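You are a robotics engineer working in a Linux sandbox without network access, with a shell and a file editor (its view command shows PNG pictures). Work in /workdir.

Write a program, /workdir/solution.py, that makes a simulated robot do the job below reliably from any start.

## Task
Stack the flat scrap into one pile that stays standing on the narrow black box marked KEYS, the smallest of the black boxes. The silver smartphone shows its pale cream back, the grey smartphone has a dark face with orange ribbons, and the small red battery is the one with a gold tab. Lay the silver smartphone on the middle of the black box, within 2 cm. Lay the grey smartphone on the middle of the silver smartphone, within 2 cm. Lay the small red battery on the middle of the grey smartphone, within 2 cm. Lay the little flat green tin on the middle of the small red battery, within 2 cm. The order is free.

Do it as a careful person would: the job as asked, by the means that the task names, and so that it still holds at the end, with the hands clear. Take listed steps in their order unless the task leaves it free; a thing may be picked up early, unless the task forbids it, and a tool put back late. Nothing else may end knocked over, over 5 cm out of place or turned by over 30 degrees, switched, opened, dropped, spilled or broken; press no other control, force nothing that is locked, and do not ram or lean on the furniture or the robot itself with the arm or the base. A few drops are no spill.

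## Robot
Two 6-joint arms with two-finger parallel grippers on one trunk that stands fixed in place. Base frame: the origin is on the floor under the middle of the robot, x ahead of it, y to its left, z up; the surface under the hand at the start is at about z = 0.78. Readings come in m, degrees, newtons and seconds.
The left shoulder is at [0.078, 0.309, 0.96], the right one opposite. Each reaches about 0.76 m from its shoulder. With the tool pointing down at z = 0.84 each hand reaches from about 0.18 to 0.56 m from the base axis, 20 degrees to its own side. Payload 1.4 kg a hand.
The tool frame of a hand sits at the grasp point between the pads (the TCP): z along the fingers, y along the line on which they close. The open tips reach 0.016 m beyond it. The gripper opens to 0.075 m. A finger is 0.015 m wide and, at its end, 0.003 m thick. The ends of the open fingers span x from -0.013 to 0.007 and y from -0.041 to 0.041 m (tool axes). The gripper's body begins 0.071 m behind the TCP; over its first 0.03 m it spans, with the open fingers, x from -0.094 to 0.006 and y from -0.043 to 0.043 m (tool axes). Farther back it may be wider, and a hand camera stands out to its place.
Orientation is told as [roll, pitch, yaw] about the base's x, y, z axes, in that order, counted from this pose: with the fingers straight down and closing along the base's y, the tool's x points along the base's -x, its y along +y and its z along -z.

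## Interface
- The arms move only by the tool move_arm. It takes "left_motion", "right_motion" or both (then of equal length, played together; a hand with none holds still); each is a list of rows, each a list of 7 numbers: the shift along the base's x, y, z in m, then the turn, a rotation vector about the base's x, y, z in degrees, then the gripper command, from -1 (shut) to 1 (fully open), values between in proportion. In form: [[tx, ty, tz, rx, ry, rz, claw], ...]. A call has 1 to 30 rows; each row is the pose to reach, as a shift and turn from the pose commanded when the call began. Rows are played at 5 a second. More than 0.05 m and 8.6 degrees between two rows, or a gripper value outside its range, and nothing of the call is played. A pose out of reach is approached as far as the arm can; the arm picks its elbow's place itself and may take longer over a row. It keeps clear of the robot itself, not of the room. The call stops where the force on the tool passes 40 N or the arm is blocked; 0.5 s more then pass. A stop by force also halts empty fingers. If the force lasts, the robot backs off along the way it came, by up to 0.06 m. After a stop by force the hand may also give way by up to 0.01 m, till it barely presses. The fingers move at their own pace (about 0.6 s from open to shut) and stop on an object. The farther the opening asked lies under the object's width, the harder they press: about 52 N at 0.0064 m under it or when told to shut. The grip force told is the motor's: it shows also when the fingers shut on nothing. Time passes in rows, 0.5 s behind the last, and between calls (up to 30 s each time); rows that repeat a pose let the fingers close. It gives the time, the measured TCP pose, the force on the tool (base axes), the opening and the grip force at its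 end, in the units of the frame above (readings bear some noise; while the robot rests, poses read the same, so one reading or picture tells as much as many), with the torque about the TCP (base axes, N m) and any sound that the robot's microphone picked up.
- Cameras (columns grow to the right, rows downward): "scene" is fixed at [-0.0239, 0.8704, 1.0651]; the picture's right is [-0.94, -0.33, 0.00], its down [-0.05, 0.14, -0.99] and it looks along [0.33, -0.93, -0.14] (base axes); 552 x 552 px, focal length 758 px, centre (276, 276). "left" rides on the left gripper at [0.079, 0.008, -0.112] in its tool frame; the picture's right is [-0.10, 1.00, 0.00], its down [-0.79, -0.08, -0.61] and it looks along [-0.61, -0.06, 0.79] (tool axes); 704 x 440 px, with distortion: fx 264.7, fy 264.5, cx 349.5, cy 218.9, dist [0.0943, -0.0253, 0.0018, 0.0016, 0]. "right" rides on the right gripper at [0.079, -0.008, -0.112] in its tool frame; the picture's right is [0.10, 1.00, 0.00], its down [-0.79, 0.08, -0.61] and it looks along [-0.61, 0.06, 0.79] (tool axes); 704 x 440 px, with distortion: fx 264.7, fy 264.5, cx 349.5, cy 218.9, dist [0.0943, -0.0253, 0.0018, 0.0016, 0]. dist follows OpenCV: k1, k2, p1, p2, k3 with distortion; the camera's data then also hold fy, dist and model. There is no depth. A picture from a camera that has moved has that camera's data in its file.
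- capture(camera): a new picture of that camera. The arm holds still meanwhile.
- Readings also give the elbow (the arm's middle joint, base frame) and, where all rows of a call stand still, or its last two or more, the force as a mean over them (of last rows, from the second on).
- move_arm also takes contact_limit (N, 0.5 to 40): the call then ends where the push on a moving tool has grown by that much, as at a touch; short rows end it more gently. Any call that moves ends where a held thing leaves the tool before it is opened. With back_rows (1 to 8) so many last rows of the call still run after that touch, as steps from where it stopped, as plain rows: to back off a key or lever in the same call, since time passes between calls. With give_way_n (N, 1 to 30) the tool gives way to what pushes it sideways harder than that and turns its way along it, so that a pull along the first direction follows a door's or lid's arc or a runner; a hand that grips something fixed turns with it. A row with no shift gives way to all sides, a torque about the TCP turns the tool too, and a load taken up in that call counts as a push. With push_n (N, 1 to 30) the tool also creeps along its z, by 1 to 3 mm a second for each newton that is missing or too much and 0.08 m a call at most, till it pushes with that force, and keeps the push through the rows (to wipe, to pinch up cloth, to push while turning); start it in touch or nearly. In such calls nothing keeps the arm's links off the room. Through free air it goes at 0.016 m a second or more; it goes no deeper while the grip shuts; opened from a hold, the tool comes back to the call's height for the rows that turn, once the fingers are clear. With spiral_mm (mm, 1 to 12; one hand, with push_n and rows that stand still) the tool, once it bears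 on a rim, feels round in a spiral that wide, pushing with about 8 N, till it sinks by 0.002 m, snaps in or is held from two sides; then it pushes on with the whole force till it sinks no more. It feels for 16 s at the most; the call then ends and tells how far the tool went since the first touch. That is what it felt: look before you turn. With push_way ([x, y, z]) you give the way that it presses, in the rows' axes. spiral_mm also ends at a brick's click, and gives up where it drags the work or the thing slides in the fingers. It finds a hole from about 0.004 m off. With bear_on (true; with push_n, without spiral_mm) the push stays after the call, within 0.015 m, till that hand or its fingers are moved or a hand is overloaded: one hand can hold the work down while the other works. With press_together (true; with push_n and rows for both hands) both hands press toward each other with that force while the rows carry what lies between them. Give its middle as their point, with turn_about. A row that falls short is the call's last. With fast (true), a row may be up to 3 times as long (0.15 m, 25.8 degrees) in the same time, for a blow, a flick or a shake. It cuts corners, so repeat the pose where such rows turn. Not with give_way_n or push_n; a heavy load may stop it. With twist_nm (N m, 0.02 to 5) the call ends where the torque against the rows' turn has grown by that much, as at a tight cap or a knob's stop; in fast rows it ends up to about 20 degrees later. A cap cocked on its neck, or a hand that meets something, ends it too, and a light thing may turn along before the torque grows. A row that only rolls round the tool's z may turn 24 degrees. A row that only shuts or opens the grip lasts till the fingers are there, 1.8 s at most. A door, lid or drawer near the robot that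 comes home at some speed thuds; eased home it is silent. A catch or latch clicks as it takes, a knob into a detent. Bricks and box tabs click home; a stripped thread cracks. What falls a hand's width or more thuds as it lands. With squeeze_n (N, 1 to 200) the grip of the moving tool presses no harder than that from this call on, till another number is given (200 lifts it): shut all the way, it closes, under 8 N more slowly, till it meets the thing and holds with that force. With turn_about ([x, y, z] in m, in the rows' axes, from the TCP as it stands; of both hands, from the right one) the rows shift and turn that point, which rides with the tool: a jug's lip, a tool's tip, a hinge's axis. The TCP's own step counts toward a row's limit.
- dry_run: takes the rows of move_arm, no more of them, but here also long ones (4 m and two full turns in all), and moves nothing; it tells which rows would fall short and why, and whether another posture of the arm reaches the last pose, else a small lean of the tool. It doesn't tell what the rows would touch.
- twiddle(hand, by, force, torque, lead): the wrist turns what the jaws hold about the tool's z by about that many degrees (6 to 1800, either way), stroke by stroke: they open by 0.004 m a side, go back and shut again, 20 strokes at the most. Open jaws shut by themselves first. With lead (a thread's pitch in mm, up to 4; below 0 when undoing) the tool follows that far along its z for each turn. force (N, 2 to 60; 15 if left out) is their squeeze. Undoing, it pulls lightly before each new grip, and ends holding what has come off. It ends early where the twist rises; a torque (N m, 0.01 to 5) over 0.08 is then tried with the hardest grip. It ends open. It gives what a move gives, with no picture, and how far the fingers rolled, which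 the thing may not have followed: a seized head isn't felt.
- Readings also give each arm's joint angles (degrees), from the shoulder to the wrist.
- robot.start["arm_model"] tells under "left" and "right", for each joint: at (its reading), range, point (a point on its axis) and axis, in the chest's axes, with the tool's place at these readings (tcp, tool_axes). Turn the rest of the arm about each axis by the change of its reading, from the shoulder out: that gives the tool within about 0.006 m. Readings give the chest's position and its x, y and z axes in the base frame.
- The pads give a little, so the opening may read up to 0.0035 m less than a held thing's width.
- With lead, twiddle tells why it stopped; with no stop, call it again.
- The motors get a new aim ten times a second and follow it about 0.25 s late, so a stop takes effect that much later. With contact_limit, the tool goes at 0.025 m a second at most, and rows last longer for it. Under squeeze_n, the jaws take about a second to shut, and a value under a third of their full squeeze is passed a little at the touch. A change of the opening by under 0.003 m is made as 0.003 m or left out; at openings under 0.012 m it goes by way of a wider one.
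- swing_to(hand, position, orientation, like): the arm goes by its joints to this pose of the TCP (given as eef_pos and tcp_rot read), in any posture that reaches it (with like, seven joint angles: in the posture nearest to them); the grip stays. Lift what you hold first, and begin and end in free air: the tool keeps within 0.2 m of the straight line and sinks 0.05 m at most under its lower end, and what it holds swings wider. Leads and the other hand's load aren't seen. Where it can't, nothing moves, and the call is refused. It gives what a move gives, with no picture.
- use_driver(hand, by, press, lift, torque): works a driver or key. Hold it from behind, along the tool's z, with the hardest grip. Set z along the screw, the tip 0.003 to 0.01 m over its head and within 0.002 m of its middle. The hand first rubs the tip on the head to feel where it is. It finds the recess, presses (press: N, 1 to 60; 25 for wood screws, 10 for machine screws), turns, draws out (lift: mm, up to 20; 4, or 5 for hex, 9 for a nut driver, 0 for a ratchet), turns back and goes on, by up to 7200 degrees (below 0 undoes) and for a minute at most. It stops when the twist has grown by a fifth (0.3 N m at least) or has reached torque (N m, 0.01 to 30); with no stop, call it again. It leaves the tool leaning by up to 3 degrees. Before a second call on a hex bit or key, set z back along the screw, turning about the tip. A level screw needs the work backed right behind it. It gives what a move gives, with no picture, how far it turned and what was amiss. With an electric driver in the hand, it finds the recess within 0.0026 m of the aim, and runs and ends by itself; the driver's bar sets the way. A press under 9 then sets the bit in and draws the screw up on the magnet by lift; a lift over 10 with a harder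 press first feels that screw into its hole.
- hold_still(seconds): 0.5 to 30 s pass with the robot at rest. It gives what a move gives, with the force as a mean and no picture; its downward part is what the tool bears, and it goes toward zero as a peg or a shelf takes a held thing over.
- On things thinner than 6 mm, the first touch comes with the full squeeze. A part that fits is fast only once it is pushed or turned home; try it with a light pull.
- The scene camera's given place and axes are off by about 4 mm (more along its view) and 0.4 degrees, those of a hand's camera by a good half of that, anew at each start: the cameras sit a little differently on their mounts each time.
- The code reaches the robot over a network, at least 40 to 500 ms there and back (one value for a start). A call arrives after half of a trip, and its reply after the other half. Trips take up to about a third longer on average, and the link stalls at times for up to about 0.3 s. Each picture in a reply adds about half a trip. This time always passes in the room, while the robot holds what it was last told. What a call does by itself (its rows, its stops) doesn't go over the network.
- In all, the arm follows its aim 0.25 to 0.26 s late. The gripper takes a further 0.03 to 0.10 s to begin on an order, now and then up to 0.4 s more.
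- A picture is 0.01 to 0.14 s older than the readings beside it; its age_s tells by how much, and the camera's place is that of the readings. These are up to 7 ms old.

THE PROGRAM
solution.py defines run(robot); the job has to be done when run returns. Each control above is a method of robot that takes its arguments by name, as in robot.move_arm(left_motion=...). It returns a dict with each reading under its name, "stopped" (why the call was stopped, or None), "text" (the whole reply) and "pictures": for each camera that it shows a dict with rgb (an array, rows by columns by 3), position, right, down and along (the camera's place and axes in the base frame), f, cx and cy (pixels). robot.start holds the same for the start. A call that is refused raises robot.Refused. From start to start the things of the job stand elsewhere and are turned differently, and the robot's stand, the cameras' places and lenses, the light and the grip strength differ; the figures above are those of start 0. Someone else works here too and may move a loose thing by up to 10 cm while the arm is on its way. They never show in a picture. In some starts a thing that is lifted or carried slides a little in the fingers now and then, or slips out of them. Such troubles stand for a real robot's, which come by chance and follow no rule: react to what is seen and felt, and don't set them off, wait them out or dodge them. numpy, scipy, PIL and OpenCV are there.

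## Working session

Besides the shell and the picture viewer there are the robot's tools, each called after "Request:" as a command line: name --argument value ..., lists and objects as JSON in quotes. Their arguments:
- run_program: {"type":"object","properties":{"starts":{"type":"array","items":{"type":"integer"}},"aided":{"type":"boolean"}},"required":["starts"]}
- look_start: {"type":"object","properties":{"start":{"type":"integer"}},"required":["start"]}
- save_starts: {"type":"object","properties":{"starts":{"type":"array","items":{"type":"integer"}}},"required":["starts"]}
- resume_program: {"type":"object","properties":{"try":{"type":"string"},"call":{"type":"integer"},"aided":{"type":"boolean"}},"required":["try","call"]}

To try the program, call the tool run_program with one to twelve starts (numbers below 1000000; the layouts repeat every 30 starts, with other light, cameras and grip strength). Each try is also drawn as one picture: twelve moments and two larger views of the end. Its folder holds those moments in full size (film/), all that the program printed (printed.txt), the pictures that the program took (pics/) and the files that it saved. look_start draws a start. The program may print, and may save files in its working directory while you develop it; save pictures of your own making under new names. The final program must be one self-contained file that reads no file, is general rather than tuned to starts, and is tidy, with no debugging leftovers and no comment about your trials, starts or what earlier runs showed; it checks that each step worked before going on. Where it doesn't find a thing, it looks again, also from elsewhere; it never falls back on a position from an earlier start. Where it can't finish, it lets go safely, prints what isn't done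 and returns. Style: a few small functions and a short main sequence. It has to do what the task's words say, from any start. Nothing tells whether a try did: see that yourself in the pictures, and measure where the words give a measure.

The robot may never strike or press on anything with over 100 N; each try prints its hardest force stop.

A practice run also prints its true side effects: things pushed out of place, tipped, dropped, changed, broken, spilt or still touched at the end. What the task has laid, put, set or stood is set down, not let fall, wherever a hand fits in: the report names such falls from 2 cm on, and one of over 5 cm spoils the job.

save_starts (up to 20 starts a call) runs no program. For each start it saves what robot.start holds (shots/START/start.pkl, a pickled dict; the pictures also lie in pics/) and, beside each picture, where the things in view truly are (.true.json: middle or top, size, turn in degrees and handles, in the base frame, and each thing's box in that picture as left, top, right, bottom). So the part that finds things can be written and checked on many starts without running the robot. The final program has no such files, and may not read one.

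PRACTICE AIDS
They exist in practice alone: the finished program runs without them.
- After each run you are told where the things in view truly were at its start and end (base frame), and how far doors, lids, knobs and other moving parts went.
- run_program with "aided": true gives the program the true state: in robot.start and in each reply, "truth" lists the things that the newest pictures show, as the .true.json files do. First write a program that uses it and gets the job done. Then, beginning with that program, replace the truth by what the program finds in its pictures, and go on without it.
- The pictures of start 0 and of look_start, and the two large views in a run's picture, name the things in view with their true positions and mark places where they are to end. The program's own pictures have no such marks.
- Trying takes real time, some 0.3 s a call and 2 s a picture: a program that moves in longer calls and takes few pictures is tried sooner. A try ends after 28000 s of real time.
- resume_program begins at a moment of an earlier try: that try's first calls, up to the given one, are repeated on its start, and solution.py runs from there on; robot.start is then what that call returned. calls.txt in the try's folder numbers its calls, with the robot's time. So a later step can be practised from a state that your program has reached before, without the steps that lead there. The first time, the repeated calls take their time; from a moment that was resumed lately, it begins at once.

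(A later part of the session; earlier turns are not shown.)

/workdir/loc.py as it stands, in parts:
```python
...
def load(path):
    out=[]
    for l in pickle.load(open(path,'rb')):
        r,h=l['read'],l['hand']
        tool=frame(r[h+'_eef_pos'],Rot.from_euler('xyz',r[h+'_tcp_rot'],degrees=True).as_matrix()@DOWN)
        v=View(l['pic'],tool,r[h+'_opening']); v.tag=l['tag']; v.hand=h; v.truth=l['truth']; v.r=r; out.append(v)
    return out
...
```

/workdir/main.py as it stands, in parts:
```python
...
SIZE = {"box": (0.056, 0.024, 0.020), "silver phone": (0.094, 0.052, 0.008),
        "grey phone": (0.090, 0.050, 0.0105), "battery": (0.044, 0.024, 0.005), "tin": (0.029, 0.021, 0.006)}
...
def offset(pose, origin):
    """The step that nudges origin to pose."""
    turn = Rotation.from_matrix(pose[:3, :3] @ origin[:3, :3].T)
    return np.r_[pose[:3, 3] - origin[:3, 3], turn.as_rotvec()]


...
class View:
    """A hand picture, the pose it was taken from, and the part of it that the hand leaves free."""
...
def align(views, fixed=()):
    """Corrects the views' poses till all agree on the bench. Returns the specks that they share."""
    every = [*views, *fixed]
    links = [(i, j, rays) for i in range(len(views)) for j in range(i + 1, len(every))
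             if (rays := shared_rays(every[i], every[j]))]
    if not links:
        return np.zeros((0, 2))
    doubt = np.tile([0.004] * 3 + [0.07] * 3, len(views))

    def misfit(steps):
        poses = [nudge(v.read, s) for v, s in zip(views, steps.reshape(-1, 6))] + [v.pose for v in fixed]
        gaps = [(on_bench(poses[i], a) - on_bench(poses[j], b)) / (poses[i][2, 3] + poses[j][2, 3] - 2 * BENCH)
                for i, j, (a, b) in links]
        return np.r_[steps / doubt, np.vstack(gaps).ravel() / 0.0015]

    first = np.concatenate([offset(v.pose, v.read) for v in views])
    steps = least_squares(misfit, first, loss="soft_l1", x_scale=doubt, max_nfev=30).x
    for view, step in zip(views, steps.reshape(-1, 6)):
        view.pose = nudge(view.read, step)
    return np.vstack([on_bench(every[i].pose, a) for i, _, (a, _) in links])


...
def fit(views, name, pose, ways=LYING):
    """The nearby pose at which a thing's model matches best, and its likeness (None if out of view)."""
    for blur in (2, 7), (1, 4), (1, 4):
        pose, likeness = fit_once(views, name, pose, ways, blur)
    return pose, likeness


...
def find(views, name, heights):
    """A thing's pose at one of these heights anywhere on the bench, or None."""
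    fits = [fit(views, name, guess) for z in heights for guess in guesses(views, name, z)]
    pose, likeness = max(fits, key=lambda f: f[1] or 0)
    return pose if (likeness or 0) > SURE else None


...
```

```bash
cd /workdir && cat runs/007_start0/printed.txt; ls runs/007_start0 runs/007_start0/pics; cat > vw.py <<'EOF'
import pickle, numpy as np, cv2, main as M
def loadviews(d):
    out=[]
    for x in pickle.load(open(d+'/views.pkl','rb')):
        v=M.View.__new__(M.View); v.__dict__.update(x)
        v.picture={**x['picture'],'rgb':cv2.imdecode(x['picture']['rgb'],1)}; v.free=cv2.imdecode(x['free'],0)
        out.append(v)
    return out
EOF
export OMP_NUM_THREADS=1 OPENBLAS_NUM_THREADS=1; python -c "
from vw import *
V=loadviews('runs/007_start0')
for v in V: print(v.free.mean(),len(v.rays),M.offset(v.pose,v.read))
ims=[(v.picture['rgb']*(0.4+0.6*v.free[...,None])).astype(np.uint8)[...,::-1] for v in V]
cv2.imwrite('viz/dbg1.png',np.vstack([np.hstack(ims[i:i+2]) for i in (0,2,4)]))
"
```

```text
  #1 t2.0 r move<travel<survey n7 ask[-13.  157.4   9.4] rest[ 0.9 -0.8  0.7  0.3  0.2  0.4] z174.7 F[-3.8, -4.5, -3.7] o0.075 g0.0
  #3 t4.1 r move<travel<survey n6 ask[119.1 -79.2 -10.7] rest[-4.   1.7  1.3  0.   0.2 -0.6] z164.3 F[-7.2, -2.9, -3.5] o0.075 g0.1
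  #5 t6.4 r move<travel<survey n7 ask[-136.  -111.7   18.7] rest[ 6.5 -1.  -1.5 -0.4 -0.7 -0.1] z182.4 F[1.9, 1.4, 1.5] o0.075 g0.1
  #7 t8.9 r move<travel<park n8 ask[ -26.5 -179.     1.5] rest[-4.8 -0.7  0.2 -0.1  0.4  0.1] z184.2 F[-2.0, 1.9, -2.6] o0.075 g0.0
  #8 t12.4 l move<travel<survey n15 ask[  43.9 -391.4  -17.6] rest[-1.3  0.2  0.9 -0.6 -0.1 -0.1] z174.9 F[-4.5, 3.8, -3.1] o0.075 g0.1
  #10 t14.5 l move<travel<survey n6 ask[121.3  79.8 -10.9] rest[-2.6  0.3  1.7  0.2  0.5  0.4] z164.8 F[-6.8, 3.2, -2.5] o0.075 g0.0
  #12 t16.8 l move<travel<survey n7 ask[-137.4  109.7   18.3] rest[ 6.3 -1.1 -5.2  0.7 -0.6 -0.1] z178.7 F[3.8, -0.9, 1.8] o0.075 g0.1
  #14 t19.3 l move<travel<park n8 ask[-26.3 181.1   5.2] rest[-4.6  0.6  3.   0.4  0.3 -0.1] z187.0 F[-3.1, -1.3, -2.3] o0.075 g0.1
FIND box 6 None
FIND silver phone 6 None
FIND grey phone 6 None
FIND battery 6 None
FIND tin 6 None
CPU 12.461608915 calls 14 pictures 6
Traceback (most recent call last):
  File "solution.py", line 681, in run
    try: _run(robot)
         ~~~~^^^^^^^
  File "solution.py", line 628, in run
    _, arm, grip, turn = direct_plan(job.things, name, job.arms)
                         ~~~~~~~~~~~^^^^^^^^^^^^^^^^^^^^^^^^^^^^
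  File "solution.py", line 529, in direct_plan
    return cheapest((pick + place, arm, grip, turn) for pick, arm, grip in pick_options(things, name, arms)
  File "solution.py", line 525, in cheapest
    return min(options, key=lambda option: option[0], default=None)
  File "solution.py", line 529, in <genexpr>
    return cheapest((pick + place, arm, grip, turn) for pick, arm, grip in pick_options(things, name, arms)
                                                                           ~~~~~~~~~~~~^^^^^^^^^^^^^^^^^^^^
  File "solution.py", line 519, in pick_options
    cost = pose_cost(arm, things[name] @ grip, grip_width(name, grip) + 0.012, blocks(things, but=[name]))
                          ~~~~~~~~~~~~~^~~~~~
ValueError: matmul: Input operand 0 does not have enough dimensions (has 0, gufunc core with signature (n?,k),(k,m?)->(n?,m?) requires 1)
runs/007_start0:
calls.txt
film
film.png
pics
printed.txt
solution.py
views.pkl

runs/007_start0/pics:
000_left.json
000_left.png
000_right.json
000_right.png
000_scene.json
000_scene.png
002_right.json
002_right.png
004_right.json
004_right.png
007_right.json
007_right.png
011_left.json
011_left.png
013_left.json
013_left.png
015_left.json
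015_left.png
0.5988152117768595 1973 [ 2.77555756e-17  6.93889390e-18 -2.22044605e-16  4.33086284e-16
 -1.09737234e-15 -9.16230451e-16]
0.5997837035123967 1966 [ 1.11022302e-16  0.00000000e+00  0.00000000e+00  8.15883225e-16
 -7.14966232e-16 -8.02771488e-17]
0.599322055785124 1960 [ 0.00000000e+00  0.00000000e+00  0.00000000e+00 -1.76951768e-15
 -1.80640977e-15 -1.66302145e-15]
0.5956095041322315 1968 [-8.32667268e-17  1.38777878e-17  0.00000000e+00  2.01535369e-15
  4.27352989e-16  7.57611134e-16]
0.5958225723140496 2004 [ 5.55111512e-17  0.00000000e+00  0.00000000e+00  4.23272763e-17
  1.65678598e-15 -3.92094242e-16]
0.5960776084710744 1969 [ 1.11022302e-16  2.77555756e-17  0.00000000e+00  1.43852750e-15
  2.19748483e-15 -6.80072361e-16]
```

View /workdir/viz/dbg1.png

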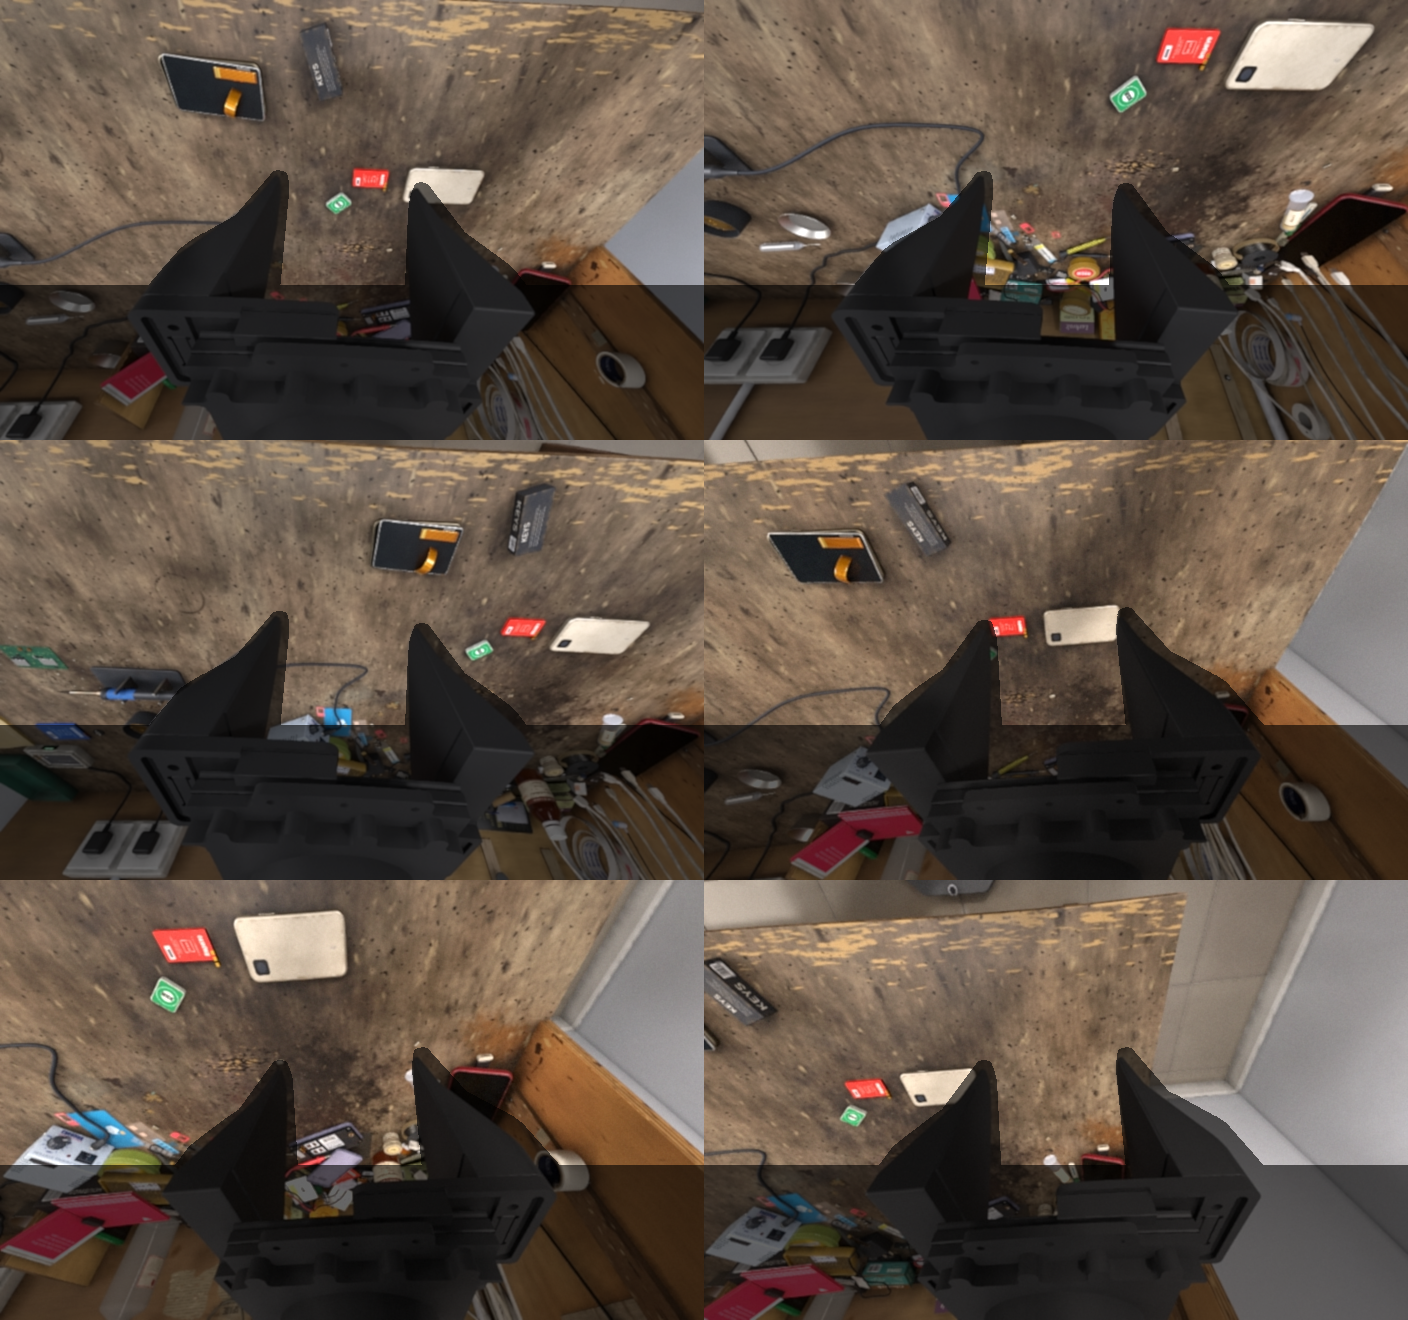

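```bash
cd /workdir && python - <<'EOF'
s=open('main.py').read()
s=s.replace("""    steps = least_squares(misfit, first, loss="soft_l1", x_scale=doubt, max_nfev=30).x
""","""    steps = first + least_squares(lambda more: misfit(first + more), 0 * first, loss="soft_l1", x_scale=doubt,
                                  max_nfev=30).x
""")
open('main.py','w').write(s)
EOF
export OMP_NUM_THREADS=1 OPENBLAS_NUM_THREADS=1; python -c "
from vw import *
import time
np.set_printoptions(precision=3,suppress=True,linewidth=200)
V=loadviews('runs/007_start0')
t=time.time();print(len(M.align(V)),time.time()-t)
for v in V: print(M.offset(v.pose,v.read))
for n in M.PILE:
    t=time.time();T=M.find(V,n,[M.BENCH+M.SIZE[n][2]]); print(n,T[:3,3],M.fit(V,n,T)[1],time.time()-t)
"; cat main.py tail.py > solution.py
```

```text
7010 0.8251965045928955
[-0.005  0.007 -0.001  0.019 -0.059 -0.024]
[-0.002  0.009  0.001  0.013 -0.06  -0.022]
[ 0.001  0.004  0.    -0.008 -0.064 -0.02 ]
[ 0.005 -0.005  0.003  0.046 -0.007  0.051]
[ 0.001 -0.005  0.005  0.036  0.01   0.052]
[-0.    -0.007  0.006  0.037  0.012  0.047]
box [ 0.297 -0.068  0.8  ] 0.7357704 1.8369112014770508
silver phone [0.428 0.092 0.788] 0.85398525 2.4884321689605713
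grey phone [ 0.329 -0.172  0.79 ] 0.78151065 2.0480258464813232
battery [ 0.423 -0.005  0.785] 0.7846028 1.5465996265411377
tin [ 0.467 -0.044  0.786] 0.808311 1.2907586097717285
```

Request:
run_program --starts '[0]'

```text
start 0: the program ran to its end; ended at 253 s after 206 calls; force stops 0; side effects: none; picture: runs/008_start0/film.png
truly, at the start (base frame, m): old smartphone middle [0.424, 0.093, 0.784], turned -90.0 degrees; spares box middle [0.29, -0.064, 0.79], turned -162.0 degrees; old smartphone middle [0.32, -0.17, 0.783], turned -90.0 degrees; small scrap battery middle [0.417, -0.003, 0.782], turned -90.0 degrees; solder wick tin middle [0.46, -0.043, 0.783], turned 133.0 degrees; phone display middle [0.32, -0.168, 0.795], turned -93.0 degrees; iron cord middle [0.552, -0.302, 0.786]; SIM adapter middle [0.632, -0.277, 0.781], turned 4.0 degrees; station heat knob middle [0.649, -0.286, 0.807], turned to -120.0 degrees (shut -120.0, open 120.0); charging socket middle [0.555, 0.045, 0.781], turned -80.0 degrees; plastic card middle [0.665, -0.244, 0.78], turned -178.0 degrees; station power switch middle [0.685, -0.27, 0.813], turned to -10.0 degrees (shut -10.0, open 10.0); sticker film middle [0.678, -0.197, 0.781], turned -166.0 degrees; card reader middle [0.601, 0.318, 0.784], turned -178.0 degrees; charging socket middle [0.545, 0.226, 0.781], turned -40.0 degrees; SIM adapter middle [0.696, -0.154, 0.78], turned -147.0 degrees
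truly, at the end (base frame, m): old smartphone middle [0.289, -0.065, 0.804], turned 18.0 degrees; spares box middle [0.29, -0.064, 0.79], turned -162.0 degrees; old smartphone middle [0.289, -0.065, 0.811], turned -159.0 degrees; small scrap battery middle [0.277, -0.059, 0.82], turned 4.0 degrees; solder wick tin middle [0.277, -0.062, 0.826], turned 6.0 degrees; soldering iron middle [0.565, -0.574, 0.811], turned 0.0 degrees; masking tape roll middle [0.618, 0.349, 0.928], turned 0.0 degrees; iron cord middle [0.552, -0.302, 0.786]; iron rest middle [0.565, -0.565, 0.8], turned -90.0 degrees; charging socket middle [0.545, 0.226, 0.781], turned -40.0 degrees; card reader middle [0.601, 0.318, 0.784], turned -178.0 degrees; USB cable plug middle [0.618, 0.228, 0.898], turned -92.0 degrees; phone display middle [0.29, -0.056, 0.823], turned -161.0 degrees; USB cable middle [0.62, 0.232, 1.118]; speaker board middle [0.525, -0.7, 0.781], turned -90.0 degrees; USB cable middle [0.639, 0.238, 1.101]
truly, parts that move: station heat knob turns from -120 (shut) to 120 (open) degrees: -120 at the start, -120 to -120 on the way, -120 at the end; station power switch turns from -10 (shut) to 10 (open) degrees: -10 at the start, -10 to -10 on the way, -10 at the end
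-1.1] tipz 60.3
  FIT check_hold<place<run tin s=0.69 own-frame change[-3.1  0.4 -6.5  7.7 12.2 -0.9] at[ 289.7  -71.3  835.7 -176.    12.5    7.7]
  #191 t235.9 r move<touch_down<place n2 ask[-0.2 -0.9 -3.7] rest[-1.3 -1.  -0.4 -0.3  0.2  0.1] z56.3 F[0.6, 0.3, 1.5] o0.0203 g52.6
  #192 t236.9 r move<touch_down<place n2 ask[ 1.3  1.  -2.6] rest[-0.2  0.3 -0.7 -0.2  0.2  0.1] z53.0 F[1.1, 0.5, 1.3] o0.0203 g51.6
  #193 t237.8 r move<touch_down<place n2 ask[ 0.2 -0.3 -1.3] rest[-0.7 -0.3 -1.1 -0.2  0.1  0.1] z50.6 F[1.5, 1.8, 0.6] o0.0203 g52.0
  #194 t238.8 r touch_down<place<run n2 ask[ 0.  0. -2.] rest[-0.2 -0.5  0.8  0.1 -0.1 -0. ] z49.4 F[0.1, 0.5, 0.9] o0.0203 g52.5
  #195 t239.8 r touch_down<place<run n2 ask[ 0.  0. -2.] rest[ 0.9  1.2  1.5  0.1 -0.2 -0. ] z48.8 F[0.1, 0.0, 1.4] o0.0203 g51.7
  #196 t240.8 r touch_down<place<run n2 ask[ 0.  0. -2.] rest[-0.4 -0.3  0.7  0.1 -0.1 -0. ] z47.5 F[0.5, -0.4, 2.8] o0.0203 g51.5
  #197 t241.7 r touch_down<place<run n2 ask[ 0.  0. -2.] rest[0.  0.  1.8 0.  0.  0. ] z47.3 F[1.2, 1.0, 3.8] o0.0203 g52.0
  #198 t242.7 r touch_down<place<run n2 ask[ 0.  0. -2.] rest[-0.1  0.   1.9  0.   0.   0. ] z47.2 F[0.4, 0.0, 4.5] o0.0203 g52.0
LOOK #199 specks 1418 change[-0.1  0.1 -0.2 -0.   0.   0.1] err[ 3.4  7.9  3.2  1.  -3.4 -1.1] tipz 47.0
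  FIT check_hold<place<run tin s=0.69 own-frame change[ 0.7  0.4 -0.4 11.5  6.6  1.2] at[ 285.1  -72.3  828.5 -174.2    6.6   11.5]
  #200 t245.2 r set_opening<place<run n6 ask[0. 0. 0.] rest[ 0.2  0.2 -0.6  0.  -0.1  0.1] z46.4 F[-0.5, 0.5, 3.7] o0.0432 g0.0
  #201 t246.6 r move<travel<place n4 ask[ 0.   0.  38.1] rest[ -2.4  -1.9 -12.   -0.9   1.1  -0.1] z72.7 F[0.1, -1.1, -2.1] o0.0432 g0.2
  #202 t247.6 r move<travel<place n2 ask[ 2.4  1.9 12. ] rest[ 0.  -0.7  0.4  0.   0.  -0.1] z84.9 F[0.0, 0.3, -1.4] o0.0432 g0.0
  #203 t248.6 r move<travel<place n2 ask[ 0.   0.7 -0.4] rest[-0.3 -0.2  0.4  0.  -0.  -0. ] z84.9 F[-0.2, -0.9, -1.0] o0.0432 g0.0
LOOK #204 specks 2079 change[-0.3 -0.5  0.2  0.  -0.  -0. ] err[ 3.   7.5  3.5  1.  -3.5 -1.1] tipz 85.1
  FIT confirm<place<run tin s=0.72 own-frame change[ 2.4 -6.1  0.   0.   0.   2.4] at[ 283.4  -66.2  829.5 -173.7    0.     0. ]
  #205 t250.0 r move<travel<park n2 ask[ 0.   0.  14.9] rest[ 0.6  0.3 -1.5 -0.   0.  -0. ] z98.5 F[1.2, -0.1, -2.4] o0.0432 g0.1
  #206 t253.4 r move<travel<park n14 ask[  -7.5 -349.8   85.4] rest[ 2.1  2.2  4.5  0.9 -1.   0. ] z188.3 F[-3.2, 2.4, -2.3] o0.0432 g0.0
CPU 38.699745207 calls 206 pictures 50
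```

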